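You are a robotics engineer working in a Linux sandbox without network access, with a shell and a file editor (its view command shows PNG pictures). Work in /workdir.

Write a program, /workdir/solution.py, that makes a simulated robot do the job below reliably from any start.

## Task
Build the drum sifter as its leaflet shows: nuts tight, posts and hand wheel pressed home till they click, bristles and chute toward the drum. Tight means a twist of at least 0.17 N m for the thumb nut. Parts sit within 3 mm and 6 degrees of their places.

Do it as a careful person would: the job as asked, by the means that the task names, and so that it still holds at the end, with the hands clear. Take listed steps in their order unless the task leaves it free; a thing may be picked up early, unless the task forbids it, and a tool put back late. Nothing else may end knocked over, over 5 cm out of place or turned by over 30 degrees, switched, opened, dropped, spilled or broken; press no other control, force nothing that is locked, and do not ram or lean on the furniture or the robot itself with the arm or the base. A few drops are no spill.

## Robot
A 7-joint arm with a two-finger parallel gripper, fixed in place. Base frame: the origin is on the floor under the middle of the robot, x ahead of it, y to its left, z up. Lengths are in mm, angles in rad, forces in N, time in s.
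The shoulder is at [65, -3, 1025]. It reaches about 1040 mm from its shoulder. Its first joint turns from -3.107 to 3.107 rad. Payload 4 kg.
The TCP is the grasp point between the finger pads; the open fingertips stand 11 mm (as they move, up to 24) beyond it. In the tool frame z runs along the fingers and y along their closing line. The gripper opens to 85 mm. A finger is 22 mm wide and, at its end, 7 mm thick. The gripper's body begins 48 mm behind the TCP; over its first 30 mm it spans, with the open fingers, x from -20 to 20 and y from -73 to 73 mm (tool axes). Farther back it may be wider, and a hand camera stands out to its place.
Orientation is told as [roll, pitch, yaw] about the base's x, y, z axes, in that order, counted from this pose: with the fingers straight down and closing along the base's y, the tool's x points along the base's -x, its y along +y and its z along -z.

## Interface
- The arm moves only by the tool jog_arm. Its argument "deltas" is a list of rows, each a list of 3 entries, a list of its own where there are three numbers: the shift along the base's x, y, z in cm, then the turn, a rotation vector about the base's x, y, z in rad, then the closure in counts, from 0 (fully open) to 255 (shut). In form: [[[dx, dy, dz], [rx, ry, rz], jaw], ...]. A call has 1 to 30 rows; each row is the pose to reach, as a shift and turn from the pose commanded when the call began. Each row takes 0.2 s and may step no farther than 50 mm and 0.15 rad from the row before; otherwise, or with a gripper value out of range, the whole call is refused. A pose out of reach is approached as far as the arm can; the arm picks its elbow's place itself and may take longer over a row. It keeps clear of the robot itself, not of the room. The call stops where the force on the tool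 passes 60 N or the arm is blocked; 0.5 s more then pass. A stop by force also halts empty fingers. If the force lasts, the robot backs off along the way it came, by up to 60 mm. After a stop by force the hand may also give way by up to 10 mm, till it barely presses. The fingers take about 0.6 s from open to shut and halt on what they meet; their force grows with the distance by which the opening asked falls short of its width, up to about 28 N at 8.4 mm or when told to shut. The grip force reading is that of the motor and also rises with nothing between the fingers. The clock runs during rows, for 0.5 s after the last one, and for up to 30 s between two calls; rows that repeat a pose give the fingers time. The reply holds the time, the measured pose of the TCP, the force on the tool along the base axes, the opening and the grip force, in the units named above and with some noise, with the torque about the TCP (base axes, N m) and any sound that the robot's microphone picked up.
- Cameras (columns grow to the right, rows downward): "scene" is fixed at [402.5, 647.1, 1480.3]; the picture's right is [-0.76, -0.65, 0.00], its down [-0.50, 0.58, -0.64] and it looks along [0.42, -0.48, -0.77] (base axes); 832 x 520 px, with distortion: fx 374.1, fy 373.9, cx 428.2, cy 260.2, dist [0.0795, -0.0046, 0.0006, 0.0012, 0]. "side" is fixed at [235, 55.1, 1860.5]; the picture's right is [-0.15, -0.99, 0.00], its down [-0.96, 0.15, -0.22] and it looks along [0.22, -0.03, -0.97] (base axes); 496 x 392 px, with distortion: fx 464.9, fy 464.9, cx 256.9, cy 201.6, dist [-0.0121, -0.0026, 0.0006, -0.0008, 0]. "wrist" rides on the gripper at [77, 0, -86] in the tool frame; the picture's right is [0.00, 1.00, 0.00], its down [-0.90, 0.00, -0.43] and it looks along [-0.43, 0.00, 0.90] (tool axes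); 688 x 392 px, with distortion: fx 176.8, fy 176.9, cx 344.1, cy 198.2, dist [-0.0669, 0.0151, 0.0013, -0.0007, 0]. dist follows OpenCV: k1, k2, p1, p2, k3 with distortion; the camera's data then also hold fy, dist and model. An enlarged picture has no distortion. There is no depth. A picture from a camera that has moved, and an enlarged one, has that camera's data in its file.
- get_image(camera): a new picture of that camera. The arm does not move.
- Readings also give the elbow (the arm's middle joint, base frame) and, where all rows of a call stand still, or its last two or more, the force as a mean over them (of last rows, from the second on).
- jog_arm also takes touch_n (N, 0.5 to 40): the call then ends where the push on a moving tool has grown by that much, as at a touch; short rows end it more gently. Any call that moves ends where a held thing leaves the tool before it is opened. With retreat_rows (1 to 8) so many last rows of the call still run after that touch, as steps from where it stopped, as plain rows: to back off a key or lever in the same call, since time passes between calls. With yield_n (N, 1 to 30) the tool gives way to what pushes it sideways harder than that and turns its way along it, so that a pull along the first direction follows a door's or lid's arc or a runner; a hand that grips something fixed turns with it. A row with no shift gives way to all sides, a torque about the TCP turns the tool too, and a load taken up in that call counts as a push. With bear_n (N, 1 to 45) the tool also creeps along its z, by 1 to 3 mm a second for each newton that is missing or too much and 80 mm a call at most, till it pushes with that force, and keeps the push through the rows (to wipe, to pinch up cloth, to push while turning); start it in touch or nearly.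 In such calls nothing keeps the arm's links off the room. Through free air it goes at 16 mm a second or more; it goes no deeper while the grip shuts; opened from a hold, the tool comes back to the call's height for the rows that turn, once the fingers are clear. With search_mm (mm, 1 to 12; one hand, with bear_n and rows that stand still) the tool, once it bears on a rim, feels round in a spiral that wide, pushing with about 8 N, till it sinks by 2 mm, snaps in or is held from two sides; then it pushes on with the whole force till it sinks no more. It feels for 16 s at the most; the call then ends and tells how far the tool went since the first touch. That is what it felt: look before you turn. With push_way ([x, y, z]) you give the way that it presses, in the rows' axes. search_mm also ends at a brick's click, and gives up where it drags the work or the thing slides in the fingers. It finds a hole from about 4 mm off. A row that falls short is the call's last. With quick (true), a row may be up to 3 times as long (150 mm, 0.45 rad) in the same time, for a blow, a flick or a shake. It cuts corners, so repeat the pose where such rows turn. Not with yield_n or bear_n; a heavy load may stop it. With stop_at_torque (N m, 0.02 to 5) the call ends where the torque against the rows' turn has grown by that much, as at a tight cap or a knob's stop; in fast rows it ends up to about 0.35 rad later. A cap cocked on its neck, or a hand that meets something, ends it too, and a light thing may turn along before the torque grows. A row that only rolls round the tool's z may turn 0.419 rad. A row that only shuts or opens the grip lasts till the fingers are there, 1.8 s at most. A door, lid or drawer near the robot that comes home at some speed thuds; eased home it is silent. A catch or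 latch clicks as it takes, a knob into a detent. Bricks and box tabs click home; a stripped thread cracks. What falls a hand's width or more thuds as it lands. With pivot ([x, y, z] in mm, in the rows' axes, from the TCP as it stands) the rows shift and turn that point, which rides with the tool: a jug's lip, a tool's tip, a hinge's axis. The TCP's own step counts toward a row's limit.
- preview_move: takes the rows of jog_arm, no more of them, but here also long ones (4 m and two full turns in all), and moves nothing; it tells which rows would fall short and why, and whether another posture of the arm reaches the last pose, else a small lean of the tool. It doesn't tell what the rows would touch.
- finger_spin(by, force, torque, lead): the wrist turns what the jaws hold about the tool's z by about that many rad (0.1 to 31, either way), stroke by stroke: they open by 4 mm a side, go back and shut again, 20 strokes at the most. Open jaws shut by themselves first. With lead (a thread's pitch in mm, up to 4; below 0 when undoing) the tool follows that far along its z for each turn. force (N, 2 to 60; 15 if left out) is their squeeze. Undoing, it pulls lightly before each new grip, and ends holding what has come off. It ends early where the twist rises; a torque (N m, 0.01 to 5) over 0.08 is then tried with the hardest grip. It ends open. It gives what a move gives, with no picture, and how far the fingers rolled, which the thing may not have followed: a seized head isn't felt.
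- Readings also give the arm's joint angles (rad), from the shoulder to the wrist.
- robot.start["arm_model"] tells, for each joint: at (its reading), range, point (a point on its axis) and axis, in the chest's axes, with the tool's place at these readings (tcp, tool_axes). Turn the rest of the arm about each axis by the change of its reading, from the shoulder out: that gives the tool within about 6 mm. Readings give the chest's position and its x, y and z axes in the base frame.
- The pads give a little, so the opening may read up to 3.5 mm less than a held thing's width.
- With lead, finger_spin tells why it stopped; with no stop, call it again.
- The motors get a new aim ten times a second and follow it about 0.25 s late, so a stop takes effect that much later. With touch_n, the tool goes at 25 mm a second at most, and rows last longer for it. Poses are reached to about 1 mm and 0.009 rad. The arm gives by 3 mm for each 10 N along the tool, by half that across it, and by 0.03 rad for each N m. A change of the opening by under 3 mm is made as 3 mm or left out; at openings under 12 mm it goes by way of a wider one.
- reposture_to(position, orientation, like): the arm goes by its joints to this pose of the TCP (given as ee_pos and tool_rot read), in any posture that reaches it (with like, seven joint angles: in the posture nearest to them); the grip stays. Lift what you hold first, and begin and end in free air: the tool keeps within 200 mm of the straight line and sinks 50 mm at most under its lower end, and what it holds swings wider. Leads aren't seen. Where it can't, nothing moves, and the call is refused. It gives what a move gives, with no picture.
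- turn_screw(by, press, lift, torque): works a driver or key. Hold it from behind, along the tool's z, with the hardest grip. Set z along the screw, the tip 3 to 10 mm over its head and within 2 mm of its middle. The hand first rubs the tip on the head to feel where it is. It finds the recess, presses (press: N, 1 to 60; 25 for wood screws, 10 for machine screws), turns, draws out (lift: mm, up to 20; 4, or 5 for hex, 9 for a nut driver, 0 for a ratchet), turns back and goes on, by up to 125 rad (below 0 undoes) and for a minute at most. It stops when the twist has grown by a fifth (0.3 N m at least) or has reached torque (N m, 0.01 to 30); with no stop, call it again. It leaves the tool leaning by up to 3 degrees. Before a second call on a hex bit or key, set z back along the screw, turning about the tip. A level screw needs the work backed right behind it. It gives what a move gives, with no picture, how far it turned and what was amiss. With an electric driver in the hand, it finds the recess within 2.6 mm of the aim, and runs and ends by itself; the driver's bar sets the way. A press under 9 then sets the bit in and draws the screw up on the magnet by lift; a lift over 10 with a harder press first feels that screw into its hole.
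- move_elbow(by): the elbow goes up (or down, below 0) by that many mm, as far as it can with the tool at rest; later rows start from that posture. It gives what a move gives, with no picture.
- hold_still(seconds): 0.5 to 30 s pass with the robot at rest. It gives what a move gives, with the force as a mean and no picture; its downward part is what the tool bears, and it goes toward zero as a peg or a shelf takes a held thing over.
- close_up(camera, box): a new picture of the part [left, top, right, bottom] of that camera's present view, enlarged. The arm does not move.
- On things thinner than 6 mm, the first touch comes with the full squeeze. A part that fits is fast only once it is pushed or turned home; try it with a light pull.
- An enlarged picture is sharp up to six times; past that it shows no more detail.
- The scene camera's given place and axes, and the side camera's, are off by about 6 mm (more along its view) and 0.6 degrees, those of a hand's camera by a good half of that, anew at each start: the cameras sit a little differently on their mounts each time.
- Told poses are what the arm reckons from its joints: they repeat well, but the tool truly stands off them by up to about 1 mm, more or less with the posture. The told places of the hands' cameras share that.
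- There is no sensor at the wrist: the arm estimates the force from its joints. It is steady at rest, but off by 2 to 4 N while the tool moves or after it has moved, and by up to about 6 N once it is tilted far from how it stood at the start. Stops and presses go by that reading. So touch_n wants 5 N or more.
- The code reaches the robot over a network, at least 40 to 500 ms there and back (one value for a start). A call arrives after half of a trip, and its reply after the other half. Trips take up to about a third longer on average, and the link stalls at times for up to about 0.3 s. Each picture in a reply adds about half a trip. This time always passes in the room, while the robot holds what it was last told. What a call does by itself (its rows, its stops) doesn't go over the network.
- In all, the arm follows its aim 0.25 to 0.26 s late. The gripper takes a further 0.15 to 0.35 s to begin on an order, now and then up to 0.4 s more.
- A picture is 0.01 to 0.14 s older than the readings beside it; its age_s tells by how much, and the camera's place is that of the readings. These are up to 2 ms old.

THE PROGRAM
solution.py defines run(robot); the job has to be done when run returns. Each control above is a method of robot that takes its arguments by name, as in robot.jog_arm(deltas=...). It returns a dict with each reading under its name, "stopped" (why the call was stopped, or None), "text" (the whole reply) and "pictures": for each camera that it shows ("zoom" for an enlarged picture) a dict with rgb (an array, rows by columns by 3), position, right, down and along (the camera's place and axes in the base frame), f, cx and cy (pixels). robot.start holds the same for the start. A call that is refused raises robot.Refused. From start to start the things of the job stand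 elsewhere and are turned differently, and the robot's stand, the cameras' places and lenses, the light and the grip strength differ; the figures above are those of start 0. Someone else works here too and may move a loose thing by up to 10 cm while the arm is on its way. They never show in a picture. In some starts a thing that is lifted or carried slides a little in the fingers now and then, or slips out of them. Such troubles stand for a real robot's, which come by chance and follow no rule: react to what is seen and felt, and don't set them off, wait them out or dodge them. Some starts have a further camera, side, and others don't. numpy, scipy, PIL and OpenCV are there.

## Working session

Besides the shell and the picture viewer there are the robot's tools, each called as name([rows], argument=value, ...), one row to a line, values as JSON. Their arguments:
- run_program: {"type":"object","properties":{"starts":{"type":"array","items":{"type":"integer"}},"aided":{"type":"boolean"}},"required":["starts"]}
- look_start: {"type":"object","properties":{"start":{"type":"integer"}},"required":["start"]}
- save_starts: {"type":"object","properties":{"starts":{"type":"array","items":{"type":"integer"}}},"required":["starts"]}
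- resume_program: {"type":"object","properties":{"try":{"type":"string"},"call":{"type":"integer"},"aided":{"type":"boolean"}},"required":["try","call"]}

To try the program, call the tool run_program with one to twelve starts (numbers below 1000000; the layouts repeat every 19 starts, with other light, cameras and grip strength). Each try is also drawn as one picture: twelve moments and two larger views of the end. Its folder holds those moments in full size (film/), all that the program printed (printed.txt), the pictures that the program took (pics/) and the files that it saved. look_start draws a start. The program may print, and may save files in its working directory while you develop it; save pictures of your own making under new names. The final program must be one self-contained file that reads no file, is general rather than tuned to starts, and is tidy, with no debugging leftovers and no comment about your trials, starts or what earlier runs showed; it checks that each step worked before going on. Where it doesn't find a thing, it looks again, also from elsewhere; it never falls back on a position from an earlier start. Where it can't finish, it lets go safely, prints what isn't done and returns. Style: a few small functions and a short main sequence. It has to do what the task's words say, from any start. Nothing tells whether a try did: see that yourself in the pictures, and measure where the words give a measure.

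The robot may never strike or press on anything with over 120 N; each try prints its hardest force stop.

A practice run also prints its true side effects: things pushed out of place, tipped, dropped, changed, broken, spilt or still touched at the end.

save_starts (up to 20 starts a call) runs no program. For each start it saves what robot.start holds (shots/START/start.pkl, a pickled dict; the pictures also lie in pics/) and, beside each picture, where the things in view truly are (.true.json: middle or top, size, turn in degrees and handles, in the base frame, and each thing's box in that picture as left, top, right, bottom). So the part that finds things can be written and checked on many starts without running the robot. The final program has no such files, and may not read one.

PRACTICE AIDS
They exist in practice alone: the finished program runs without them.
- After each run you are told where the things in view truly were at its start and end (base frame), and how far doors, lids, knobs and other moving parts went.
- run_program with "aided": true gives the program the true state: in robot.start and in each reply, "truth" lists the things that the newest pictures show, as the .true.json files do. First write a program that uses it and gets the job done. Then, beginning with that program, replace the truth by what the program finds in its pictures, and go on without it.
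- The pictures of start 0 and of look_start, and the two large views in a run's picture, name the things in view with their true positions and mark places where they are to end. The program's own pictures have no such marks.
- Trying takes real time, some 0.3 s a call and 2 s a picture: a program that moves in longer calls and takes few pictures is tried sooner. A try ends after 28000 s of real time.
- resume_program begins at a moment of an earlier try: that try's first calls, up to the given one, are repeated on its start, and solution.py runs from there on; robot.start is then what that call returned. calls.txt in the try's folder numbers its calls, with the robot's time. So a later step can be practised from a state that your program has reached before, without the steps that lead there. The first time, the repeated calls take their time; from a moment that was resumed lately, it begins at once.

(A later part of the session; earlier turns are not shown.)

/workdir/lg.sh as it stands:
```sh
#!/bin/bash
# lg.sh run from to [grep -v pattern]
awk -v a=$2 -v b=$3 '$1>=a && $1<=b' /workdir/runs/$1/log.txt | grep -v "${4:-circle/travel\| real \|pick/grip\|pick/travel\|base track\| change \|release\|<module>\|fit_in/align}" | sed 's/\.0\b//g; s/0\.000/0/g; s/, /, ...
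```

run_program(starts=[39,40,108,114,101,102])

```text
start 39: the program ran to its end; ended at 1779 s after 628 calls; force stops 0; side effects: none; picture: runs/026_start39/film.png
truly, at the start (base frame, mm): long catch pan middle [359.0, 275.0, 755.0], turned -90.0 degrees; short catch pan middle [371.0, 136.0, 755.0], turned -178.0 degrees; drum stand middle [555.0, 555.0, 799.0], turned -90.0 degrees; axle keeper middle [642.0, 657.0, 746.0], turned -109.0 degrees; drum stand middle [555.0, 505.0, 799.0], turned -90.0 degrees; axle keeper middle [534.0, 647.0, 746.0], turned 139.0 degrees; mesh drum middle [356.0, -77.0, 802.0], turned 180.0 degrees; drum brush middle [457.0, -55.0, 756.0], turned 92.0 degrees; feed hopper middle [330.0, 437.0, 787.0], turned 8.0 degrees; thumb nut middle [396.0, 384.0, 750.0], turned 157.0 degrees; thumb nut middle [423.0, 457.0, 756.0], turned 36.0 degrees; thumb nut middle [737.0, 504.0, 747.0], turned -140.0 degrees; thumb nut middle [486.0, 442.0, 756.0], turned -122.0 degrees; hand wheel middle [715.0, -75.0, 752.0], turned 180.0 degrees; metal post middle [608.0, -5.0, 824.0], turned -90.0 degrees; metal post middle [608.0, -55.0, 824.0], turned -90.0 degrees
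truly, at the end (base frame, mm): long catch pan middle [526.0, 231.0, 773.0], turned -90.0 degrees; short catch pan middle [524.0, 125.0, 773.0], turned 90.0 degrees; drum stand middle [526.0, 315.0, 808.0], turned -90.0 degrees; axle keeper middle [526.0, 315.0, 864.0], turned 90.0 degrees; drum stand middle [525.0, 75.0, 808.0], turned 90.0 degrees; axle keeper middle [524.0, 74.0, 864.0], turned 90.0 degrees; mesh drum middle [526.0, 185.0, 852.0], turned 180.0 degrees; drum brush middle [579.0, 194.0, 905.0], turned -90.0 degrees; feed hopper middle [525.0, 302.0, 907.0], turned -90.0 degrees; thumb nut middle [552.0, 75.0, 877.0], turned 106.0 degrees; thumb nut middle [499.0, 315.0, 877.0], turned -29.0 degrees; thumb nut middle [498.0, 75.0, 877.0], turned 153.0 degrees; thumb nut middle [553.0, 315.0, 877.0], turned -165.0 degrees; hand wheel middle [525.0, 42.0, 852.0], turned 0.0 degrees; metal post middle [593.0, 254.0, 833.0], turned -23.0 degrees; metal post middle [593.0, 134.0, 833.0], turned -53.0 degrees
robot s 1779 real 2782

start 40: the program ran to its end; ended at 1920 s after 648 calls; force stops 0; side effects: none; picture: runs/026_start40/film.png
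truly, at the start (base frame, mm): long catch pan middle [173.0, 364.0, 755.0], turned -148.0 degrees; short catch pan middle [298.0, 292.0, 755.0], turned -39.0 degrees; drum stand middle [141.0, 714.0, 799.0], turned -45.0 degrees; axle keeper middle [224.0, 809.0, 746.0], turned -109.0 degrees; drum stand middle [177.0, 679.0, 799.0], turned -45.0 degrees; axle keeper middle [327.0, 766.0, 746.0], turned 85.0 degrees; mesh drum middle [436.0, 102.0, 802.0], turned -144.0 degrees; drum brush middle [626.0, 161.0, 758.0], turned 163.0 degrees; feed hopper middle [67.0, 480.0, 787.0], turned 44.0 degrees; thumb nut middle [26.0, 725.0, 747.0], turned 150.0 degrees; thumb nut middle [119.0, 562.0, 756.0], turned 111.0 degrees; thumb nut middle [-30.0, 583.0, 747.0], turned 3.0 degrees; thumb nut middle [204.0, 252.0, 747.0], turned 165.0 degrees; hand wheel middle [738.0, 388.0, 752.0], turned 168.0 degrees; metal post middle [552.0, 338.0, 824.0], turned -43.0 degrees; metal post middle [589.0, 304.0, 824.0], turned -43.0 degrees
truly, at the end (base frame, mm): long catch pan middle [348.0, 464.0, 773.0], turned 135.0 degrees; short catch pan middle [424.0, 389.0, 773.0], turned -45.0 degrees; drum stand middle [461.0, 354.0, 808.0], turned -45.0 degrees; axle keeper middle [291.0, 523.0, 864.0], turned -45.0 degrees; drum stand middle [291.0, 524.0, 808.0], turned -45.0 degrees; axle keeper middle [459.0, 354.0, 864.0], turned -45.0 degrees; mesh drum middle [384.0, 431.0, 852.0], turned -135.0 degrees; drum brush middle [414.0, 476.0, 904.0], turned -45.0 degrees; feed hopper middle [300.0, 515.0, 907.0], turned -45.0 degrees; thumb nut middle [440.0, 335.0, 877.0], turned 62.0 degrees; thumb nut middle [309.0, 543.0, 877.0], turned 104.0 degrees; thumb nut middle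 [271.0, 505.0, 877.0], turned -76.0 degrees; thumb nut middle [479.0, 373.0, 877.0], turned 151.0 degrees; hand wheel middle [484.0, 331.0, 852.0], turned 45.0 degrees; metal post middle [465.0, 444.0, 833.0], turned 75.0 degrees; metal post middle [333.0, 566.0, 833.0], turned 71.0 degrees
robot s 1920 real 3001

start 108: the program ran to its end; ended at 2677 s after 992 calls; force stops 0; side effects: dr post3 on the floor; picture: runs/026_start108/film.png
truly, at the start (base frame, mm): long catch pan middle [340.0, 145.0, 755.0], turned 85.0 degrees; short catch pan middle [325.0, 28.0, 755.0], turned -89.0 degrees; drum stand middle [555.0, 405.0, 799.0], turned -90.0 degrees; axle keeper middle [675.0, 299.0, 746.0], turned 167.0 degrees; drum stand middle [555.0, 355.0, 799.0], turned -90.0 degrees; axle keeper middle [528.0, 453.0, 746.0], turned -80.0 degrees; mesh drum middle [324.0, -211.0, 802.0], turned 179.0 degrees; drum brush middle [502.0, -206.0, 758.0], turned -90.0 degrees; feed hopper middle [327.0, 349.0, 787.0], turned 16.0 degrees; thumb nut middle [665.0, 382.0, 747.0], turned 47.0 degrees; thumb nut middle [753.0, 397.0, 747.0], turned -80.0 degrees; thumb nut middle [494.0, 250.0, 756.0], turned 146.0 degrees; thumb nut middle [643.0, 100.0, 747.0], turned -88.0 degrees; hand wheel middle [753.0, -287.0, 752.0], turned -108.0 degrees; metal post middle [608.0, -155.0, 824.0], turned -90.0 degrees; metal post middle [608.0, -205.0, 824.0], turned -90.0 degrees
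truly, at the end (base frame, mm): long catch pan middle [525.0, 81.0, 773.0], turned -90.0 degrees; short catch pan middle [526.0, -26.0, 773.0], turned 90.0 degrees; drum stand middle [525.0, -75.0, 808.0], turned -90.0 degrees; axle keeper middle [524.0, 165.0, 864.0], turned 90.0 degrees; drum stand middle [525.0, 165.0, 808.0], turned -89.0 degrees; axle keeper middle [524.0, -74.0, 864.0], turned -90.0 degrees; mesh drum middle [525.0, 34.0, 852.0], turned 0.0 degrees; drum brush middle [502.0, -206.0, 758.0], turned -90.0 degrees; feed hopper middle [327.0, 349.0, 787.0], turned 16.0 degrees; thumb nut middle [552.0, 165.0, 877.0], turned -53.0 degrees; thumb nut middle [498.0, 165.0, 877.0], turned -121.0 degrees; thumb nut middle [552.0, -75.0, 877.0], turned 174.0 degrees; thumb nut middle [498.0, -75.0, 877.0], turned 115.0 degrees; hand wheel middle [525.0, -108.0, 852.0], turned -180.0 degrees; metal post middle [608.0, -155.0, 824.0], turned -90.0 degrees; metal post middle [585.0, 165.0, 833.0], turned -19.0 degrees
Not done: the post and all after it.
robot s 2676 real 3780

start 114: the program ran to its end; ended at 1764 s after 595 calls; force stops 0; side effects: none; picture: runs/026_start114/film.png
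truly, at the start (base frame, mm): long catch pan middle [416.0, 143.0, 755.0], turned -88.0 degrees; short catch pan middle [380.0, -1.0, 755.0], turned 108.0 degrees; drum stand middle [605.0, 405.0, 799.0], turned -90.0 degrees; axle keeper middle [724.0, 336.0, 746.0], turned 101.0 degrees; drum stand middle [605.0, 355.0, 799.0], turned -90.0 degrees; axle keeper middle [506.0, 329.0, 755.0], turned -12.0 degrees; mesh drum middle [376.0, -233.0, 802.0], turned 176.0 degrees; drum brush middle [552.0, -206.0, 758.0], turned -90.0 degrees; feed hopper middle [406.0, 331.0, 784.0], turned -8.0 degrees; thumb nut middle [430.0, 452.0, 747.0], turned -25.0 degrees; thumb nut middle [509.0, 398.0, 756.0], turned -110.0 degrees; thumb nut middle [730.0, 419.0, 747.0], turned 61.0 degrees; thumb nut middle [767.0, 240.0, 747.0], turned 94.0 degrees; hand wheel middle [563.0, -371.0, 752.0], turned -48.0 degrees; metal post middle [658.0, -155.0, 824.0], turned -90.0 degrees; metal post middle [658.0, -205.0, 824.0], turned -90.0 degrees
truly, at the end (base frame, mm): long catch pan middle [576.0, 80.0, 773.0], turned -90.0 degrees; short catch pan middle [575.0, -24.0, 773.0], turned -90.0 degrees; drum stand middle [575.0, 166.0, 808.0], turned -90.0 degrees; axle keeper middle [575.0, 165.0, 864.0], turned 90.0 degrees; drum stand middle [576.0, -74.0, 808.0], turned -90.0 degrees; axle keeper middle [575.0, -74.0, 864.0], turned -90.0 degrees; mesh drum middle [575.0, 35.0, 852.0], turned 180.0 degrees; drum brush middle [629.0, 45.0, 905.0], turned -90.0 degrees; feed hopper middle [575.0, 152.0, 907.0], turned -90.0 degrees; thumb nut middle [548.0, 165.0, 877.0], turned -117.0 degrees; thumb nut middle [602.0, 165.0, 877.0], turned -32.0 degrees; thumb nut middle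 [602.0, -75.0, 877.0], turned -31.0 degrees; thumb nut middle [548.0, -75.0, 877.0], turned -22.0 degrees; hand wheel middle [575.0, -108.0, 852.0], turned 0.0 degrees; metal post middle [643.0, 105.0, 833.0], turned 2.0 degrees; metal post middle [643.0, -15.0, 833.0], turned -30.0 degrees
robot s 1764 real 2844

start 101: the program ran to its end; ended at 449 s after 223 calls; force stops 0; side effects: none; picture: runs/026_start101/film.png
truly, at the start (base frame, mm): long catch pan middle [350.0, 176.0, 755.0], turned -97.0 degrees; short catch pan middle [346.0, 42.0, 755.0], turned -98.0 degrees; drum stand middle [555.0, 455.0, 799.0], turned -90.0 degrees; axle keeper middle [390.0, 526.0, 746.0], turned -90.0 degrees; drum stand middle [555.0, 405.0, 799.0], turned -90.0 degrees; axle keeper middle [440.0, 298.0, 755.0], turned 2.0 degrees; mesh drum middle [310.0, -184.0, 802.0], turned -179.0 degrees; drum brush middle [510.0, -152.0, 758.0], turned -88.0 degrees; feed hopper middle [278.0, 364.0, 763.0], turned -65.0 degrees; thumb nut middle [655.0, 351.0, 747.0], turned -143.0 degrees; thumb nut middle [641.0, 222.0, 747.0], turned 70.0 degrees; thumb nut middle [687.0, 402.0, 747.0], turned -128.0 degrees; thumb nut middle [337.0, 481.0, 747.0], turned -166.0 degrees; hand wheel middle [451.0, -276.0, 752.0], turned 143.0 degrees; metal post middle [614.0, -98.0, 824.0], turned -88.0 degrees; metal post middle [616.0, -148.0, 824.0], turned -88.0 degrees
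truly, at the end (base frame, mm): long catch pan middle [524.0, 130.0, 773.0], turned -90.0 degrees; short catch pan middle [525.0, 25.0, 773.0], turned 90.0 degrees; drum stand middle [555.0, 455.0, 799.0], turned -90.0 degrees; axle keeper middle [390.0, 526.0, 746.0], turned -90.0 degrees; drum stand middle [641.0, 230.0, 760.0], turned -166.0 degrees; axle keeper middle [440.0, 298.0, 755.0], turned 2.0 degrees; mesh drum middle [310.0, -184.0, 802.0], turned -179.0 degrees; drum brush middle [510.0, -152.0, 758.0], turned -88.0 degrees; feed hopper middle [278.0, 364.0, 763.0], turned -65.0 degrees; thumb nut middle [655.0, 351.0, 747.0], turned -143.0 degrees; thumb nut middle [689.0, 256.0, 750.0], turned -28.0 degrees; thumb nut middle [687.0, 402.0, 747.0], turned -128.0 degrees; thumb nut middle [337.0, 481.0, 747.0], turned -166.0 degrees; hand wheel middle [451.0, -276.0, 752.0], turned 143.0 degrees; metal post middle [614.0, -98.0, 824.0], turned -88.0 degrees; metal post middle [616.0, -148.0, 824.0], turned -88.0 degrees
Not done: the stand and all after it.
robot s 449 real 769

start 102: the program ran to its end; ended at 1768 s after 639 calls; force stops 0; side effects: none; picture: runs/026_start102/film.png
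truly, at the start (base frame, mm): long catch pan middle [364.0, 189.0, 755.0], turned -86.0 degrees; short catch pan middle [317.0, 34.0, 755.0], turned 120.0 degrees; drum stand middle [555.0, 455.0, 799.0], turned -90.0 degrees; axle keeper middle [447.0, 396.0, 755.0], turned -85.0 degrees; drum stand middle [555.0, 405.0, 799.0], turned -90.0 degrees; axle keeper middle [409.0, 530.0, 746.0], turned -119.0 degrees; mesh drum middle [349.0, -195.0, 802.0], turned 178.0 degrees; drum brush middle [717.0, -339.0, 749.0], turned 169.0 degrees; feed hopper middle [302.0, 357.0, 762.0], turned 2.0 degrees; thumb nut middle [510.0, 297.0, 756.0], turned 170.0 degrees; thumb nut middle [697.0, 351.0, 747.0], turned 1.0 degrees; thumb nut middle [641.0, 335.0, 747.0], turned -133.0 degrees; thumb nut middle [644.0, 32.0, 747.0], turned 113.0 degrees; hand wheel middle [760.0, -195.0, 752.0], turned 166.0 degrees; metal post middle [608.0, -105.0, 824.0], turned -90.0 degrees; metal post middle [608.0, -155.0, 824.0], turned -90.0 degrees
truly, at the end (base frame, mm): long catch pan middle [525.0, 132.0, 773.0], turned -90.0 degrees; short catch pan middle [525.0, 25.0, 773.0], turned -90.0 degrees; drum stand middle [525.0, -24.0, 808.0], turned -90.0 degrees; axle keeper middle [525.0, 216.0, 864.0], turned -90.0 degrees; drum stand middle [524.0, 215.0, 808.0], turned -90.0 degrees; axle keeper middle [525.0, -24.0, 864.0], turned -90.0 degrees; mesh drum middle [525.0, 85.0, 852.0], turned 0.0 degrees; drum brush middle [579.0, 96.0, 905.0], turned -90.0 degrees; feed hopper middle [525.0, 203.0, 907.0], turned -90.0 degrees; thumb nut middle [552.0, -25.0, 877.0], turned -121.0 degrees; thumb nut middle [498.0, -25.0, 877.0], turned -94.0 degrees; thumb nut middle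 [498.0, 215.0, 877.0], turned 101.0 degrees; thumb nut middle [552.0, 215.0, 877.0], turned 152.0 degrees; hand wheel middle [525.0, -58.0, 852.0], turned 0.0 degrees; metal post middle [593.0, 35.0, 833.0], turned -176.0 degrees; metal post middle [585.0, 215.0, 833.0], turned -44.0 degrees
robot s 1768 real 2703
```

```bash
cd /workdir; ./sm.sh 026_start108 026_start101 026_start39 026_start40 026_start114 026_start102 | cut -c1-2000
```

```text
== 026_start108  2676 real 3780 cpu 260 MB 517 | Not done: the post and all after it. robot s 2676 real 3780 
 | 106 long: @ H2/10 H1/11 pres H3/2 s5 feel s4 feel s5 pres s5 feel s5 feel s5 pres g55 s6 feel s5 feel s5 pres PARK s8 @ H5/2 s4 feel s4 feel s3 pres g40 s5 feel s4 feel s3 pres g45 s5 feel s4 feel s4 pres PARK s7 @ H7/3 pres s-1 [5.6 5.8 0.00] s1 [0.2 -0.5 0.01] | 666 short: @ s1 [1.5 -0.2 0.01] | 720 stand: @ H16/1 pres s111 feel s1 [2.0 -0.6 0.00] | 788 stand: @ s111 feel s1 [1.5 -0.8 0.01] | 842 drum: @ s2 [2.2 0.2 0.00] | 885 keeper: @ wide0.70 @ s0 [1.1 -0.3 0.00] | 972 keeper: @ LOST @ wide0.66 @ s1 [0.2 -0.5 0.01] | 1081 nut: @ p91 LOST low0.05 wide0.46 @ p4110 p488 g482 PARK s3 @ p2160 p489 g482 PARK s4 @ p2160 p489 g482 PARK s4 @ p2160 p489 g482 LOST @ s6 r14 r16 r8! | 1487 nut: @ s6 r16 r16 r7! | 1710 nut: @ s6 r15 r16 r8! | 1936 nut: @ s6 r17 r16 r6! | 2154 wheel: @ s6 snap | 2207 post: @ s1 snap | 2252 post: @ H7/1 H4/1 pres trk H4/2 trk H7/1 pres H15/2 H9/1 pres H4/1 s4 thud wide0.52 @ p37 picktouch@2379 @ p45 p38 picktouch@2412 @ p55 p39 H3/4 LOST thud low0.28 wide0.30 low0.20 post0.25 low0.14 post0.24 low0.13
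== 026_start101   449 real 769 cpu 164 MB 525 | Not done: the stand and all after it. robot s 449 real 769 
 | 114 long: @ s-1 [0.5 -0.7 0.00] | 190 short: @ s1 [0.7 -1.0 0.00] | 241 stand: @ LOST wide0.75 @ p1020 p486 FORCE@307 @ p1020 p494 FORCE@320 @ p1020 p486 wide0.79 @ p1020 p1020 @ p1020 p1020 @ p1020 p1020 @ p1020 p1020 @ p1020 p1020 @ p1020 p1020 @ p1020 p1020 @ p1020 p1020 @ p1020 p1020 @ p1020 p1020
== 026_start39  1779 real 2782 cpu 192 MB 536 | robot s 1779 real 2782 
 UNWIND UNWIND | 108 long: @ H7/3 pres s-1 [0.3 -0.5 0.00] | 188 short: @ H3/1 s2 [1.1 -0.4 0.00] | 230 stand: @ s110 feel s1 [0.6 0.1 0.00] | 292 stand: @ H3/0 s1 [1.3 -0.2 0.01] | 344 drum: @ s2 [1.3 1.1 0.00] | 388 keeper: @ s11 feel s0 [2.0 0.3 0.00] | 437 keeper: @ p1010 p87 H5/5 PARK s-0 @ s1 [0.8 0.5 0.00] | 529 nut: @ s6 r16 r16 r6! | 746 nut: @ s6 r15 r16 r7! | 964 nut: @ p1060 PARK s4 @ trk s6 r16 r16 r6! | 1213 nut: @ p1010 p34 LOST low0.33 @ s12 feel s5 r16 r16 r6! | 1464 wheel: @ H2/11 H0/11 pres s6 snap | 1530 post: @ s1 snap | 1570 post: @ s2 snap | 1610 post: @ s2 snap | 1652 post: @ s2 snap | 1690 brush: @ trk trk s0 [0.2 0.0 0.00] | 1733 hopper: @ s1 [0.8 1.0 0.00]
== 026_start40  1920 real 3001 cpu 191 MB 585 | robot s 1920 real 3001 
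 FORCE@3 | 101 long: @ s1 [1.6 0.1 0.00] | 182 short: @ s0 [0.9 -0.2 0.00] | 226 stand: @ s0 [0.7 -0.4 0.00] | 282 stand: @ s1 [0.4 -0.4 0.00] | 338 drum: @ H5/2 H6/5 pres s4 feel s2 [2.0 -0.1 0.00] | 427 keeper: @ p135 p132 H2/9 pres g1000 PARK s3 @ s11 feel s1 [1.2 -0.3 0.00] | 529 keeper: @ p1010 p38 PARK s2 @ s11 feel s-0 [1.1 0.5 0.00] | 618 nut: @ s6 r16 r16 r6! | 848 nut: @ s6 r16 r16 r7! | 1072 nut: @ trk s13 feel s6 r16 r16 r6! | 1303 nut: @ s7 r16 r16 r6! | 1517 wheel: @ H2/3 s19 snap feel s1 | 1568 post: @ s2 snap | 1615 post: @ s3 snap | 1664 post: @ H30/2 pres s15 feel s14 feel s13 H3/4 pres s0 snap | 1773 post: @ s2 snap | 1819 brush: @ trk H3/7 pres s2 [1.8 0.3 0.00] | 1871 hopper: @ s1 [0.5 0.7 0.02]
== 026_start114  1764 real 2844 cpu 183 MB 509 | robot s 1764 real 2844 
 | 106 long: @ H3/1 s4 feel s2 [2.3 -0.3 0.00] | 198 short: @ s0 [1.1 -0.6 0.00] | 247 stand: @ s1 [0.1 -0.2 0.01] | 304 stand: @ s111 feel s1 [1.0 -0.5 0.00] | 362 drum: @ H1/3 s1 [2.2 0.5 0.00] | 407 keeper: @ s0 [0.2 0.3 0.01] | 451 keeper: @ s1 [0.3 0.1 0.00] | 495 nut: @ s6 r16 r16 r6! | 717 nut: @ s6 r16 r16 r6! | 946 nut: @ p90 PARK s3 @ s7 r15 r16 r8! | 1204 nut: @ p81 PARK s3 @ s7 r16 r16 r6! | 1454 wheel: @ s10 snap feel s-1 | 1498 post: @ s2 snap | 1544 post: @ s3 snap | 1586 post: @ s2 snap | 1631 post: @ s3 snap | 1672 brush: @ trk trk s0 [0.7 0.3 0.00] | 1713 hopper: @ s1 [0.9 0.8 0.02]
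== 026_start102  1768 real 2703 cpu 203 MB 529 | robot s 1768 real 2703 
 | 94 long: @ s2 [1.5 -1.1 0.01] | 162 short: @ H3/1 s2 [0.8 -0.9 0.01] | 205 stand: @ s110 feel s0 [0.8 -0.2 0.00] | 263 stand: @ s1 [1.0 -0.3 0.01] | 313 drum: @ s2 [1.1 0.1 0.01] | 354 keeper: @ s0 [0.7 0.3 0.00] | 398 keeper: @ s1 [0.7 -0.4 0.00] | 438 nut: @ s6 r16 r16 r7! | 661 nut: @ s6 r16 r16 r6! | 881 nut: @ trk s6 r17 r16 r6! | 1094 nut: @ low0.02 wide0.67 @ H3/0 s5 r16 r16 r6! | 1356 wheel: @ p25 H2/11 H1/11 pres H2/3 s18 snap feel s1 | 1432 post: @ s2 snap | 1475 post: @ H21/1 LOST @ s2 snap | 1545 post: @ s1 snap | 1584 post: wide0.51 @ s1 snap | 1641 brush: @ trk H3/7 H3/1 pres trk H3/1 trk s13 feel s1 [0.4 -0.4 0.00] | 1700 hopper: wide0.58 @ s1 [1.1 0.7 0.02]
```

```bash
cd /workdir; ./lg.sh 026_start101 241 345 'circle/travel\| real \|pick/grip' 250
```

```text
  241 found short pan 98.1 [0.65,0.7] <523.4 25 756.2 | 0 0 1.576> moved [0.2,0.6,-2.1] pics [17,18]
  241 offset short pan 0.682 -0.995 0675
  241 ==== PART stand <120 0 18 | 0 0 0>
  250 found stand 105 [0.79,0.85] <553.6 405.2 747.8 | 0 -0 1.570> moved [0.6,-0.2,-0.2] pics [19,20]
  250 offset stand 432 -9.38 0.00611
  250 plan 8.88e-15 skew 0 w 18 gc 0 lean [0,0] q [[0,1.2,0.7,1],[-0,0.8,-0.1,1.7]]
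  254   . straighten/raise_elbow [495.2,357.3,918.1] F [1.8,0.3,0.9] w 29.9 q [-0.3,-0.5,1.1,-0.4] out of reach,approached as far as the arm can: row 1
  257   . pick/travel [553.2,405.2,925.5] F [2.3,-0.3,-0.2] w 29.9 q [-0,0,1.4,-0.7] 
  257 found stand hover [0.69] <553.1 405 747.7 | 0 -0 1.574> moved [-0.5,-0.2,-0.1] pics [21]
  261   . handle/pick [553.3,404.9,864.1] F [2.8,0.9,1.9] w 29.9 q [-0,0,1.3,-0.7] 
  263   . handle/pick [552.9,404.5,840.2] F [1.1,1.1,-0.5] w 29.9 q [-0,0,1.2,-0.7] 
  266   . handle [552.9,405.7,875.2] F [3.2,1,-1.9] w 18 q [-0,0,1.3,-0.7] 
  266 goal 0104
  268   . align/travel [583.4,171.5,992.7] F [1.7,2,0] w 0 q [-0.1,0,1.4,-0.3] stopped in row 9: the held thing left the tool
  268 LOST stand <583.6 172.1 739.3 | 0.003 -0.006 1.575>
  270   . release/grip [583.7,171.5,992.9] F [3,0.9,0.5] w 24.9 q [-0,0,1.4,-0.3] 
  272   . handle/release [583.4,171.3,1042.9] F [2,0.2,0] w 24.9 q [-0,0,1.5,-0.3] 
  279 found stand 105 [0.56,0.09] <605.5 271.2 768.2 | 1.534 -0.631 0.928> moved [32.4,50.6,-21.5] pics [22,23]
  286   . straighten/raise_elbow [562.6,276.3,986.8] F [3.4,0.2,0] w 24.9 q [-0.4,0.5,1.4,1.5] out of reach,approached as far as the arm can: row 1
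  292 found stand 260 [0.71,0.75] <605.2 271.4 769 | 1.520 -0.628 0.935> moved [-0.3,0.2,0.2] pics [24,25,26]
  300 found stand 105 [0.63,0.59] <605.7 271.3 768.1 | 0.680 1.655 -1.475> moved [0.7,-0.2,-1.2] pics [27,28]
  300 offset stand 265 -39.1 1.61
  300 plan 1.02e+03 skew 0 w 18 gc 0 lean [81.9,15] q [[1.3,1.6,-0.5,1.2],[0.1,0.4,-0.1,2]]
  300 plan 486 skew 1 w 80 gc 14 lean [43.5,30] q [[-0.4,2.2,-1.5,0],[-0.5,0.9,-0.4,1.9]]
  307   . pick/travel [573.5,156.8,888.5] F [1.9,0.4,0.4] w 85.1 q [-0.2,-0.2,1.8,0.2] the wrist leant on something,up to 54 N hardest press of base,trunk or arm so far: 53 N stops so far: 1 stopped in row 5: the arm was blocked (hand on something ou
  313 found stand 105 [0.63,0.68] <605.6 271.4 768.2 | 0.678 1.658 -1.477> moved [-0.1,0.1,0.1] pics [29,30]
  313 offset stand 265 -39 1.61
  313 plan 1.02e+03 skew 0 w 18 gc 0 lean [81.9,15] q [[1.3,1.6,-0.5,1.2],[0.1,0.4,-0.1,2]]
  313 plan 494 skew 2 w 80 gc 14 lean [36.2,15] q [[-0.2,2.2,1.6,0],[0.7,0.4,-2.4,2.2]]
  320   . pick/travel [575.6,156.7,883.3] F [3,1.5,0] w 85.1 q [-0.1,-0.3,1.8,-0.2] the wrist leant on something,up to 64 N hardest press of base,trunk or arm so far: 64 N stops so far: 2 stopped in row 6: the arm was blocked (hand on something outsi
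  326 found stand 105 [0.59,0.63] <605.7 271.2 767.7 | 0.678 1.653 -1.484> moved [-0,-0.2,-0.2] pics [31,32]
  326 offset stand 265 -38.2 1.6
  326 plan 1.02e+03 skew 0 w 18 gc 0 lean [81.5,15] q [[1.3,1.5,-0.5,1.2],[0.1,0.4,-0.1,2]]
  326 plan 486 skew 2 w 80 gc 14 lean [36.5,15] q [[-0.2,2.2,1.7,0],[0.7,0.4,-2.4,2.2]]
  334   . pick/travel [628.5,215.2,865.8] F [1.2,1.6,1.5] w 85.1 q [0.3,-0.1,2,-1.6] hardest press of base,trunk or arm so far: 64 N stops so far: 2
  334 found stand hover [0.68] <605.8 271 769.1 | 0.678 1.653 -1.484> moved [-0,-0.6,0.4] pics [33]
  338   . handle/pick [629.1,215.1,806.2] F [0.8,-0.3,0.6] w 85.1 q [0.3,-0.1,1.8,-1.6] hardest press of base,trunk or arm so far: 64 N stops so far: 2
  339   . handle/pick [624.4,207.1,785.1] F [1.8,-0.2,0.8] w 85.1 q [0.3,-0.1,1.7,-1.6] hardest press of base,trunk or arm so far: 64 N stops so far: 2
  344   . release/grip [628.2,209,801] F [1.8,1.1,-0.1] w 85.1 q [0.3,-0.1,1.7,-1.6] hardest press of base,trunk or arm so far: 64 N stops so far: 2
  345   . pick/release [633.8,218.5,842.1] F [1.5,0.6,0.7] w 85.1 q [0.3,-0.1,1.9,-1.6] hardest press of base,trunk or arm so far: 64 N stops so far: 2
```

```bash
cd /workdir; grep 'leant' runs/026_start101/log.txt | cut -c1-420; ./lg.sh 026_start101 338 375 'circle/travel\| real ' 150; cat dev/sh.py; cd dev; python3 sh.py 3 026_start101:22 27 28 33 34 39
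```

```text
  307   . pick/travel [573.5, 156.8, 888.5] F [1.9, 0.4, 0.4] w 85.1 q [-0.2, -0.2, 1.8, 0.2] the wrist leant on something, up to 54 N hardest press of base, trunk or arm so far: 53 N stops so far: 1 stopped in row 5: the arm was blocked (hand on something outside)
  320   . pick/travel [575.6, 156.7, 883.3] F [3.0, 1.5, 0.0] w 85.1 q [-0.1, -0.3, 1.8, -0.2] the wrist leant on something, up to 64 N hardest press of base, trunk or arm so far: 64 N stops so far: 2 stopped in row 6: the arm was blocked (hand on something outside)
  338   . handle/pick [629.1,215.1,806.2] F [0.8,-0.3,0.6] w 85.1 q [0.3,-0.1,1.8,-1.6] hardest press of base,trunk or arm so far: 64 N stops so far: 
  339   . handle/pick [624.4,207.1,785.1] F [1.8,-0.2,0.8] w 85.1 q [0.3,-0.1,1.7,-1.6] hardest press of base,trunk or arm so far: 64 N stops so far: 
  341   . pick/grip [628,209.1,798.7] F [0.8,-0.5,5.4] w 49.3 q [0.3,-0.1,1.7,-1.6] hardest press of base,trunk or arm so far: 64 N stops so far: 2 st
  344   . release/grip [628.2,209,801] F [1.8,1.1,-0.1] w 85.1 q [0.3,-0.1,1.7,-1.6] hardest press of base,trunk or arm so far: 64 N stops so far: 2
  345   . pick/release [633.8,218.5,842.1] F [1.5,0.6,0.7] w 85.1 q [0.3,-0.1,1.9,-1.6] hardest press of base,trunk or arm so far: 64 N stops so far: 
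  351 found stand 105 [0.65,0.18] <627.1 278.4 759.2 | 0.856 1.499 -1.229> moved [23.3,7.9,-10.6] pics [34,35]
  364 found stand 260 [0.74,0.79] <626.8 279.2 759.1 | 0.858 1.488 -1.231> moved [-0.4,0.7,0.3] pics [36,37,38]
  373 found stand 105 [0.58,0.62] <627.4 278.9 758.5 | 0.857 1.497 -1.227> moved [0.7,-0.2,-0.9] pics [39,40]
  373 offset stand 281 -47.8 1.58
  373 plan 1.02e+03 skew 0 w 18 gc 0 lean [86.4,15] q [[1.4,1.6,2.4,1],[-0,1.2,-0,1.4]]
  373 plan 1.02e+03 skew 0 w 18 gc 0 lean [86.4,15] q [[1.4,1.6,-0.7,1],[-0.5,0.6,2,2.2]]
import sys,cv2,numpy as np
cols=int(sys.argv[1]); ims=[]
for k in sys.argv[2:]:
    if ':' in k: r,k=k.split(':')
    ims.append(cv2.imread(f'/workdir/runs/{r}/d{int(k):03d}.jpg'))
w=min(688,1500//cols); ims=[cv2.resize(i,(w,w*392//688),interpolation=cv2.INTER_AREA) for i in ims]
while len(ims)%cols: ims.append(ims[0]*0)
cv2.imwrite('/workdir/pics/a.png',np.vstack([np.hstack(ims[i:i+cols]) for i in range(0,len(ims),cols)]))
```

View /workdir/pics/a.png

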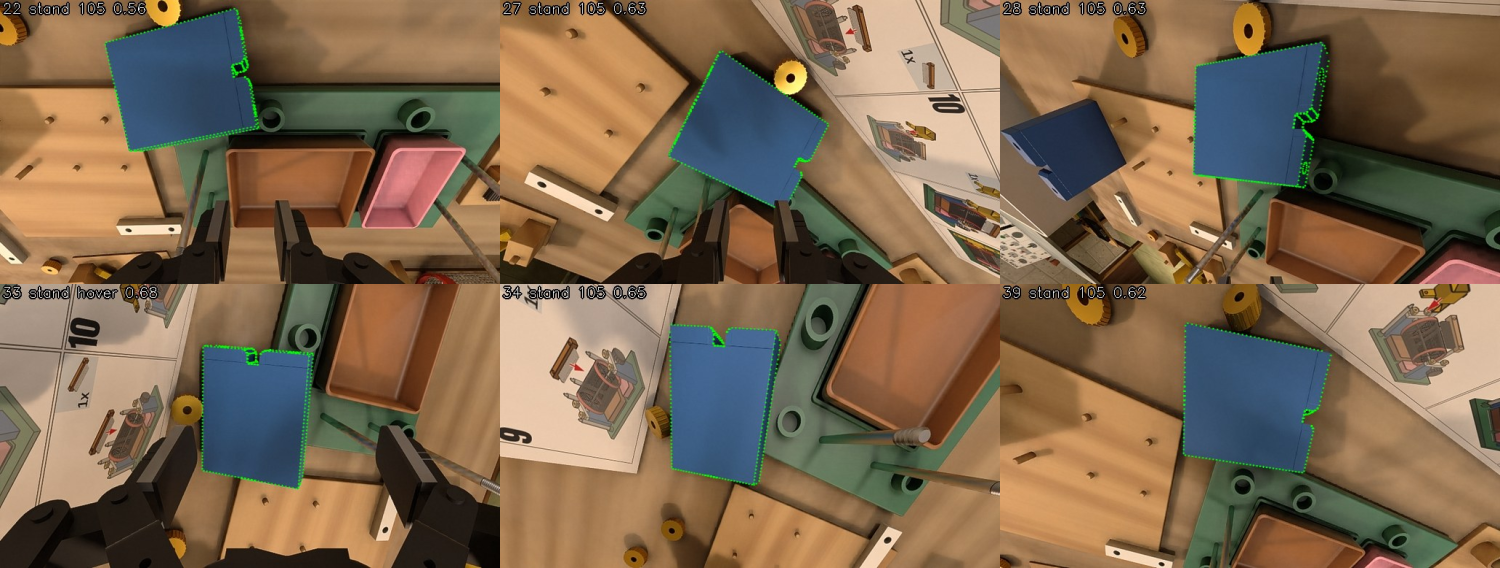

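```bash
cd /workdir; ./lg.sh 026_start108 2252 2500 'circle/travel\| real \|pick/grip\|release\|elbow' 175
```

```text
 2252 ==== PART post <-120 -60 18 | 0 0 0>
 2259 found post 115 [0.7,0.74] <607.3 -305.7 748.3 | 0 0 1.010> moved [-0.2,-0.8,0.3] pics [203,204]
 2259 offset post 492 -9.43 0
 2259 plan 2 skew 0 w 14 gc 0 lean [0,0] q [[-0,1.2,1.6,1],[0,0.8,0.6,1.8]]
 2267   . pick/travel [607.2,-305.8,947.1] F [-0.6,-0.5,0.7] w 25.7 q [0.4,-0.3,1.4,-1.5] 
 2267 found post hover [0.73] <606.7 -305.1 748.7 | 0 0 1.010> moved [-0.6,0.6,0.4] pics [205]
 2270   . handle/pick [606.6,-305.2,888.6] F [-1.5,-1.1,1.5] w 25.7 q [0.3,-0.3,1.3,-1.5] 
 2272   . handle/pick [605.9,-304.6,863.3] F [0,-0.9,2.8] w 25.7 q [0.3,-0.3,1.2,-1.5] 
 2275   . handle [606.3,-305.3,898.6] F [-0.3,0.3,-0.2] w 13.7 q [0.3,-0.3,1.3,-1.5] 
 2275 goal 2
 2281   . align/travel [462.8,166.5,917] F [-2.4,1.9,4.5] w 13.7 q [-0.2,0.1,1,-0.2] 
 2281 found base track [0.31] <524.4 44.4 740 | -0 0.001 -1.570> moved [0.9,-0.4,0.2] pics [206]
 2281 hold 26 0.18/0.25 <6.9 1.5 -0.8 | 0.012 -0.013 0.004> pic 207
 2281 change <-6.5 -1 0.6 | -0.011 0.012 -0.005>
 2281 goal 0.00239
 2287   . present/travel [341,136.1,886.4] F [0,0,0.4] w 13.7 q [-0.6,0.3,0.7,1.1] 
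 2287 hold 10 0.21/0.22 <-2 -0.3 3.7 | -0.011 0.020 -0> pic 208
 2289   . align/present [339.9,139.1,876.9] F [-0.8,-0.8,1.6] w 13.7 q [-0.6,0.3,0.7,1] 
 2289 goal 0806
 2295   . align/travel [459.1,164.4,918.3] F [1.8,-0.6,1.6] w 13.7 q [0,-0,1,-0.1] 
 2295 found base track [0.29] <524 44.3 740.2 | -0 0 -1.570> moved [-0.3,-0.1,0.5] pics [209]
 2295 hold 9 0.21/0.25 <-2.4 0.8 -2.5 | -0 -0.043 0> pic 210
 2295 change <1.8 -0.8 2.4 | 0 0.043 -0>
 2297   . fit_in/align [459.3,164.6,904.1] F [-3.8,-1.2,7.7] w 13.7 q [0.1,-0,0.9,-0.1] 
 2297 found base track [0.26] <524 44.6 739.9 | -0.001 0 -1.569> moved [-0.4,0.2,0.1] pics [211]
 2297 hold 35 0.17/0.26 <6.1 -0.4 3.1 | 0.003 -0.014 -0.003> pic 212
 2297 change <-6.4 0.4 -3 | -0.003 0.014 0.003>
 2297 goal 0.0174
 2303   . present/travel [341.9,134.9,889.7] F [-0.1,-0.3,-0.3] w 13.7 q [-0.3,0.1,0.7,1.3] 
 2303 hold 0 0.28/0.25 <0.4 -0.4 -0.1 | -0.009 -0.012 -0.001> pic 213
 2305   . align/present [340.6,134.3,877.4] F [1.2,-0.3,0] w 13.7 q [-0.3,0.1,0.7,1.4] 
 2305 goal 0.0274
 2309   . align/travel [454.4,162.5,917.8] F [0,-0.5,0.4] w 13.7 q [0,-0,0.9,-0.1] 
 2309 found base track [0.32] <523.3 44.2 739.8 | -0 0.001 -1.573> moved [-1.1,-0.3,0.1] pics [214]
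 2309 hold 36 0.23/0.24 <3 -0.3 14.8 | -0.027 0.022 -0.008> pic 215
 2309 change <-2.9 1.1 -15.1 | 0.028 -0.022 0.010>
 2309 goal 0.0189
 2315   . present/travel [343.2,131.5,907.8] F [0.8,-0.3,0.7] w 13.7 q [-0.2,0,0.8,1.4] 
 2315 hold 20 0.16/0.23 <1.7 -0.5 9.3 | -0.001 -0.010 -0.005> pic 216
 2317   . align/present [344.6,129.4,901] F [0.1,-0.4,0.7] w 13.7 q [-0.2,0,0.8,1.4] 
 2317 goal 0.0263
 2321   . align/travel [448.6,159.2,942.5] F [-0.6,-1,-0.5] w 13.7 q [0,-0,0.9,-0.1] 
 2321 found base track [0.37] <523.8 43.1 740.9 | -0.001 -0 -1.570> moved [0.5,-1,1.2] pics [217]
 2321 hold 2 0.15/0.28 <-4.4 -0.3 -0.7 | -0.018 0.010 -0.003> pic 218
 2321 change <4.5 1.7 -0.4 | 0.018 -0.010 0>
 2324   . fit_in/align [453.4,159,927.6] F [0,-1.3,0.8] w 13.7 q [0,-0.1,0.9,-0.1] 
 2327   . lay/advance [453.7,158.9,903.9] F [0.3,-0.3,1] w 13.7 q [0,-0.1,0.8,-0] stopped in row 15 TOUCH
 2327 short 3.98
 2329   . fit_in/click [453.5,158.9,903.7] F [-1.5,-2,4.4] w 13.7 q [0,-0.1,0.8,-0] 
 2330   . fit_in/click [453.7,159.3,902.1] F [-1.7,-0.7,4.9] w 13.7 q [0,-0.1,0.8,-0] 
 2331   . fit_in/click [453.9,159.3,900.1] F [-1.1,0,5.2] w 13.7 q [0,-0.1,0.8,-0] 
 2332   . fit_in/click [453.9,159.7,898] F [-0.7,-1.3,5.9] w 13.7 q [0,-0.1,0.8,-0] 
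 2334   . fit_in/click [453.7,159.6,895.6] F [-1.1,-0.1,5.5] w 13.7 q [0,-0.1,0.8,-0] 
 2335   . fit_in/click [454.4,159.6,892.8] F [-1.4,0.4,5] w 13.7 q [0,-0.1,0.8,-0] 
 2343 found post 115 [0.45,0.07] <513.8 295.6 759.6 | 0.646 -1.472 0.646> moved [-2.2,76.2,-67.2] pics [219,220]
 2355 found post 260 [0.48,0.52] <510 299.7 753.5 | 0.658 -1.469 0.658> moved [-2.9,3.3,-6.2] pics [221,222,223]
 2366 found post 115 [0.55,0.59] <511.5 297.6 755.2 | 0.645 -1.473 0.645> moved [0.6,-1.3,1.7] pics [224,225]
 2366 offset post 79.4 -77.5 1.57
 2366 plan 36.6 skew 0 w 14 gc 12 lean [41.4,60] q [[-2.4,0.8,2.4,2.4],[-1.4,1.1,-0.2,2.2]]
 2374   . pick/travel [422.8,234.6,854.6] F [-0.4,2.5,1.9] w 25.7 q [1.4,1,-0.5,-1] 
 2374 found post hover [0.53] <511.1 297.6 755 | 1.735 0.265 -1.370> moved [-0.4,-0,-0.2] pics [226]
 2377   . handle/pick [423.1,234.6,793.4] F [-0.1,0.9,2.5] w 25.7 q [1.3,0.8,-0.7,-0.9] 
 2379   . handle/pick [435.3,235.8,780.5] F [-0.5,0.4,3.8] w 25.7 q [1.2,0.7,-0.7,-0.9] stopped in row 5 TOUCH
 2398 found post 115 [0.45,0.21] <515.3 298.3 755.3 | -0.684 -1.798 1.798> moved [5.1,-0.1,0.3] pics [227,228]
 2398 offset post 79.2 -77.4 1.57
 2398 plan 45.4 skew 0 w 14 gc 12 lean [41.4,60] q [[-2.5,0.8,2.3,2.4],[-1.4,1.1,-0.2,2.2]]
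 2398 plan 38.5 skew 0 w 14 gc 4 lean [21.1,60.1] q [[-1.7,0.2,1.5,2.2],[0.9,1.2,0.2,2.1]]
 2406   . pick/travel [427.1,234.1,854.3] F [-0.5,0.2,2.3] w 25.7 q [1.5,1.1,-0.7,-1.1] 
 2406 found post hover [0.51] <515.1 298.4 755.2 | 1.729 0.278 -1.358> moved [-0.2,0.2,-0.1] pics [229]
 2410   . handle/pick [427.7,234.8,795.2] F [-1,1,1.9] w 25.7 q [1.3,0.8,-0.8,-1] 
 2412   . handle/pick [440.6,235.9,780.4] F [-0.9,0.6,2.1] w 25.7 q [1.3,0.8,-0.8,-1] stopped in row 6 TOUCH
 2432 found post 115 [0.41,0.12] <519.7 299.9 755.2 | 0.672 -1.464 0.672> moved [5.6,0.6,0] pics [230,231]
 2432 offset post 80.3 -77.5 1.57
 2432 plan 55.4 skew 0 w 14 gc 12 lean [41.4,60] q [[-2.5,0.8,2.3,2.4],[-1.4,1.1,-0.2,2.2]]
 2432 plan 39.1 skew 0 w 14 gc 4 lean [21.1,60.1] q [[-1.7,0.2,1.4,2.2],[0.9,1.2,0.2,2.1]]
 2441   . pick/travel [433.2,234.3,853.8] F [-0.8,0.4,2.6] w 25.7 q [1.5,1.1,-0.7,-1] 
 2441 found post hover [0.51] <519.4 300 755.2 | 0.279 -1.654 1.069> moved [-0.4,0.2,-0.1] pics [232]
 2445   . handle/pick [432.9,234.6,794.2] F [-0.6,0.7,3.5] w 25.7 q [1.4,0.8,-0.8,-1] 
 2446   . handle/pick [448.8,237.7,778.1] F [-3.7,1.4,9.1] w 26.5 q [1.3,0.8,-0.9,-1] 
 2450   . handle [448.9,236.8,810.6] F [-1.3,0.7,-0.5] w 13.3 q [1.4,0.9,-0.8,-1] 
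 2450 goal 8.71
 2461   . align/travel [445.6,179.9,893.6] F [-1.3,0.6,2.2] w 13.3 q [1.2,0.1,0.7,1.4] 
 2461 found base track [0.49] <523.1 46.2 739.7 | -0 0 -1.569> moved [-0.7,3.1,0] pics [233]
 2461 hold 10 0.09/0.48 <0.2 0.1 3.2 | -0.032 0.032 0.051> pic 234
 2461 change <1.7 2.1 -5.5 | 0.032 -0.031 -0.051>
 2461 goal 13.4
 2470   . present/travel [381.7,143.3,923.5] F [-0.6,-2,0.5] w 0 q [0.4,-0.3,1.7,0] stopped in row 22: the held thing left the tool
 2470 LOST post <389.9 141.1 742.3 | -0.024 -0.373 0.031>
 2480 found post 115 [0.28,0.02] <359 141.3 754.1 | 0.514 0.458 1.293> moved [40.5,-8.8,2.2] pics [235,236]
 2494 found post 260 [0.3,0.02] <428.3 198.7 739.9 | 0.644 -0.102 2.254> moved [97,36.2,-7.1] pics [237,238,239]
```

```bash
cd /workdir; cd dev; python3 sh.py 3 026_start108:207 208 210 212 213 215 216 218 234
```

```text
(no output)
```

View /workdir/pics/a.png

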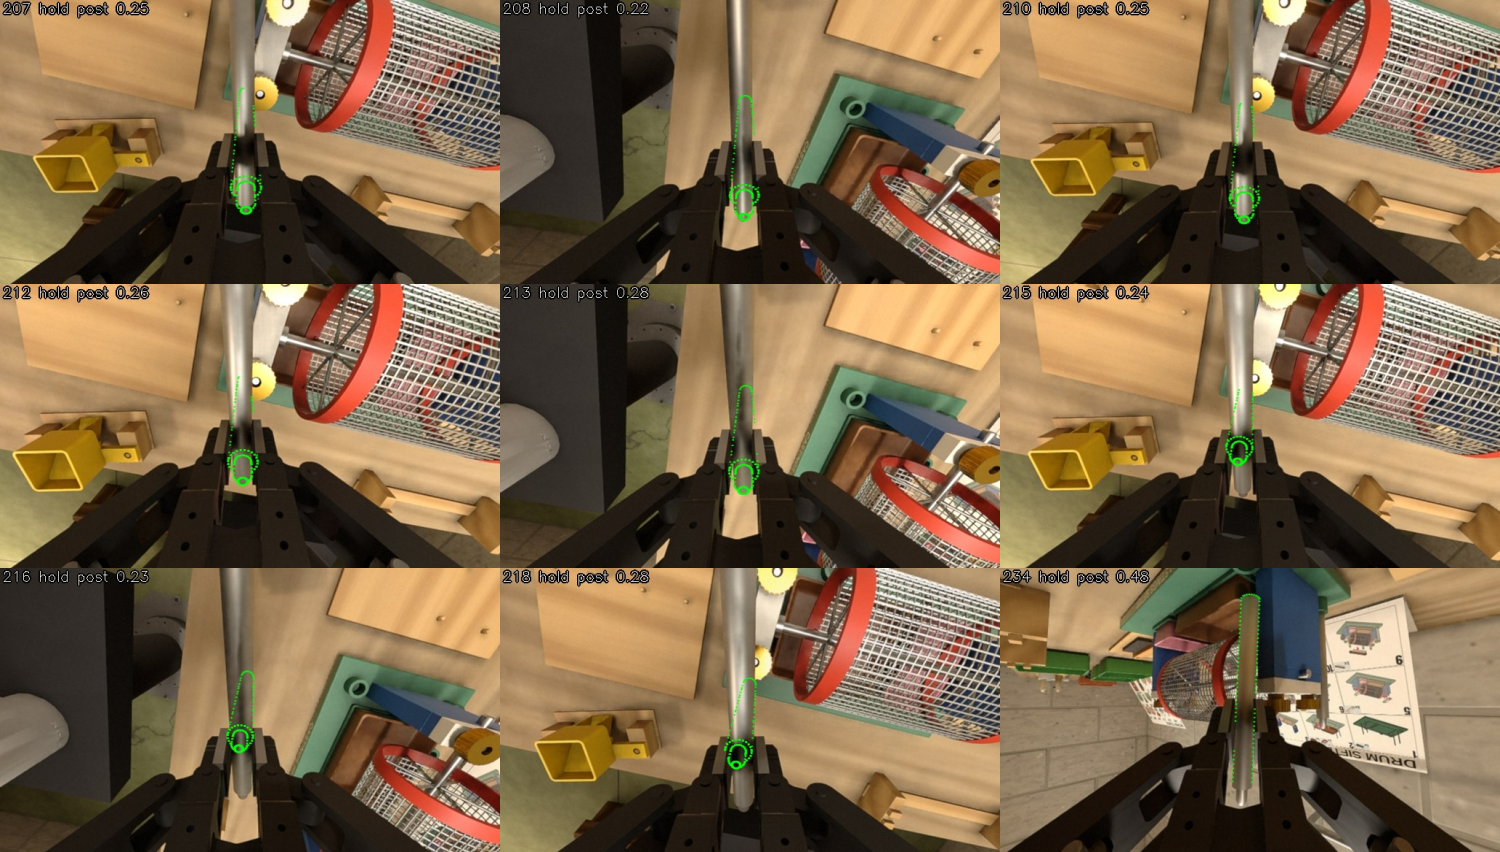

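```bash
cd /workdir; ls runs/026_start108/pics | wc -l; ls runs/026_start108/pics | sed -n 400,404p; grep -n ' 22[78][0-9]' runs/026_start108/calls.txt | head -12 | cut -c1-200; cat dev/h5.py | head -30; sed -n 13,40p dev/lib.py
```

```text
654
551_zoom.png
553_zoom.json
553_zoom.png
556_zoom.json
556_zoom.png
757:757 2270.3 s jog_arm
758:758 2272.2 s jog_arm
759:759 2273.5 s jog_arm
760:760 2275.2 s jog_arm
761:761 2281.1 s jog_arm
762:762 2281.3 s close_up
763:763 2281.6 s close_up
764:764 2286.8 s jog_arm
765:765 2287.0 s close_up
766:766 2288.8 s jog_arm
import sys; sys.path.insert(0,'/workdir/dev')
from lib import *
H={(c[0],c[1]):c for c in pickle.load(open('/tmp/holds.pkl','rb'))}; ims=[]
def log_hold(shape,T,view,pads,found):
    global FOUND; FOUND=found
import lib; lib.log_hold=log_hold
for a in sys.argv[1:]:
    r,k=a.split(':'); r=r[:4]+'start'+r[4:]; c=H[r,int(k)]
    d=case(c[0],c[1]); sh=d['shape']; T=d['found'][c[3]][0]; pads=d['pads']; v=d['views'][0]
    P,sc=find_held(sh,about(pads,nudge([4,0,-10,0,.04,0]))@T,v,pads)
    def e(p): m=about(inv(pads),p@inv(T)); return '(%.0f %.0f %.2f)'%(m[0,3],m[2,3],rotvec(m)[1])
    print(a,c[2],'truth %.2f'%sharpness(sh,T,v),' '.join('%.2f%s'%(sharpness(sh,p,v),e(p)) for p,s in sorted(FOUND,key=lambda f:-f[1])[:4]))
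    im=crop(v,sh,P,(250,500) if sh is POST else (500,330),3); ims.append(label(im,a))
sheet(ims,1500//ims[0].shape[1])
    for f in glob.glob(f'/workdir/shots/{s%19}/pics/*.true.json'):
        for t in json.load(open(f))['things']: T[(t['name'],tuple(t['centre']))]=t
    return [T[k] for k in sorted(T)]
NAMES={'long catch pan':LONG_PAN,'short catch pan':SHORT_PAN,'drum stand':STAND,'axle keeper':KEEPER,'mesh drum':DRUM,'drum brush':BRUSH,'feed hopper':HOPPER,'thumb nut':NUT,'hand wheel':WHEEL,'metal post':POST}
def draw(v,pairs,k=1,col=(255,255,0)):
    im=cv2.resize(v.rgb[:,:,::-1],None,fx=k,fy=k,interpolation=cv2.INTER_CUBIC)
    for sh,T in pairs:
        for u in (outline(sh,v,inv(v.camera)@T)[1]+.5)*k-.5: cv2.circle(im,tuple(np.round(u*16).astype(int)),int(8*k**.5),col,-1,cv2.LINE_AA,4)
    return im
def crop(v,sh,T,size=(330,260),kmax=4,pad=30):
    uv=np.clip(v.pixels(apply(inv(v.camera)@T,sh.corners)),0,v.rgb.shape[1::-1]); c=(uv.max(0)+uv.min(0))/2; ext=np.ptp(uv,axis=0)+pad
    k=min(size[0]/ext[0],size[1]/ext[1],kmax); return cv2.getRectSubPix(draw(v,[(sh,T)],k),size,tuple(c*k))
def label(im,t): cv2.putText(im,t,(3,14),0,.45,(0,0,0),3); cv2.putText(im,t,(3,14),0,.45,(255,255,255),1); return im
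def sheet(ims,cols,f='a'):
    ims=list(ims); h=max(i.shape[0] for i in ims); w=max(i.shape[1] for i in ims)
    ims=[cv2.copyMakeBorder(i,0,h-i.shape[0],0,w-i.shape[1],0) for i in ims]
    while len(ims)%cols: ims.append(ims[0]*0)
    cv2.imwrite(f'/workdir/pics/{f}.png',np.vstack([np.hstack(ims[i:i+cols]) for i in range(0,len(ims),cols)]))
KINDS={k.name:k.shape for k in KIT}; KINDS['base']=BASE
def unslim(d,wood):
    v=View(dict(rgb=d['rgb'],f=d['f'],cx=d['middle'][0],cy=d['middle'][1],position=d['told'][:3,3],right=d['told'][:3,0],down=d['told'][:3,1],along=d['told'][:3,2]),inv(d['told'])@d['camera'],wood)
    v.screens=d['screens'].astype(float); v.fingers=d.get('fingers',len(hand(18).walls)); return v
def survey(r): return pickle.load(open(f'/workdir/runs/{r}/survey.pkl','rb'))
def case(r,k):
    d=pickle.load(open(f'/workdir/runs/{r}/v{k:03d}.pkl','rb')); w=survey(r)['wood']; d['views']=[unslim(v,w) for v in d['views']]; d['shape']=KINDS[d['name']]; return d
def F(a): return '<%.1f %.1f %.1f | %.3f %.3f %.3f>' % (*a[:3, 3], *rotvec(a))
```

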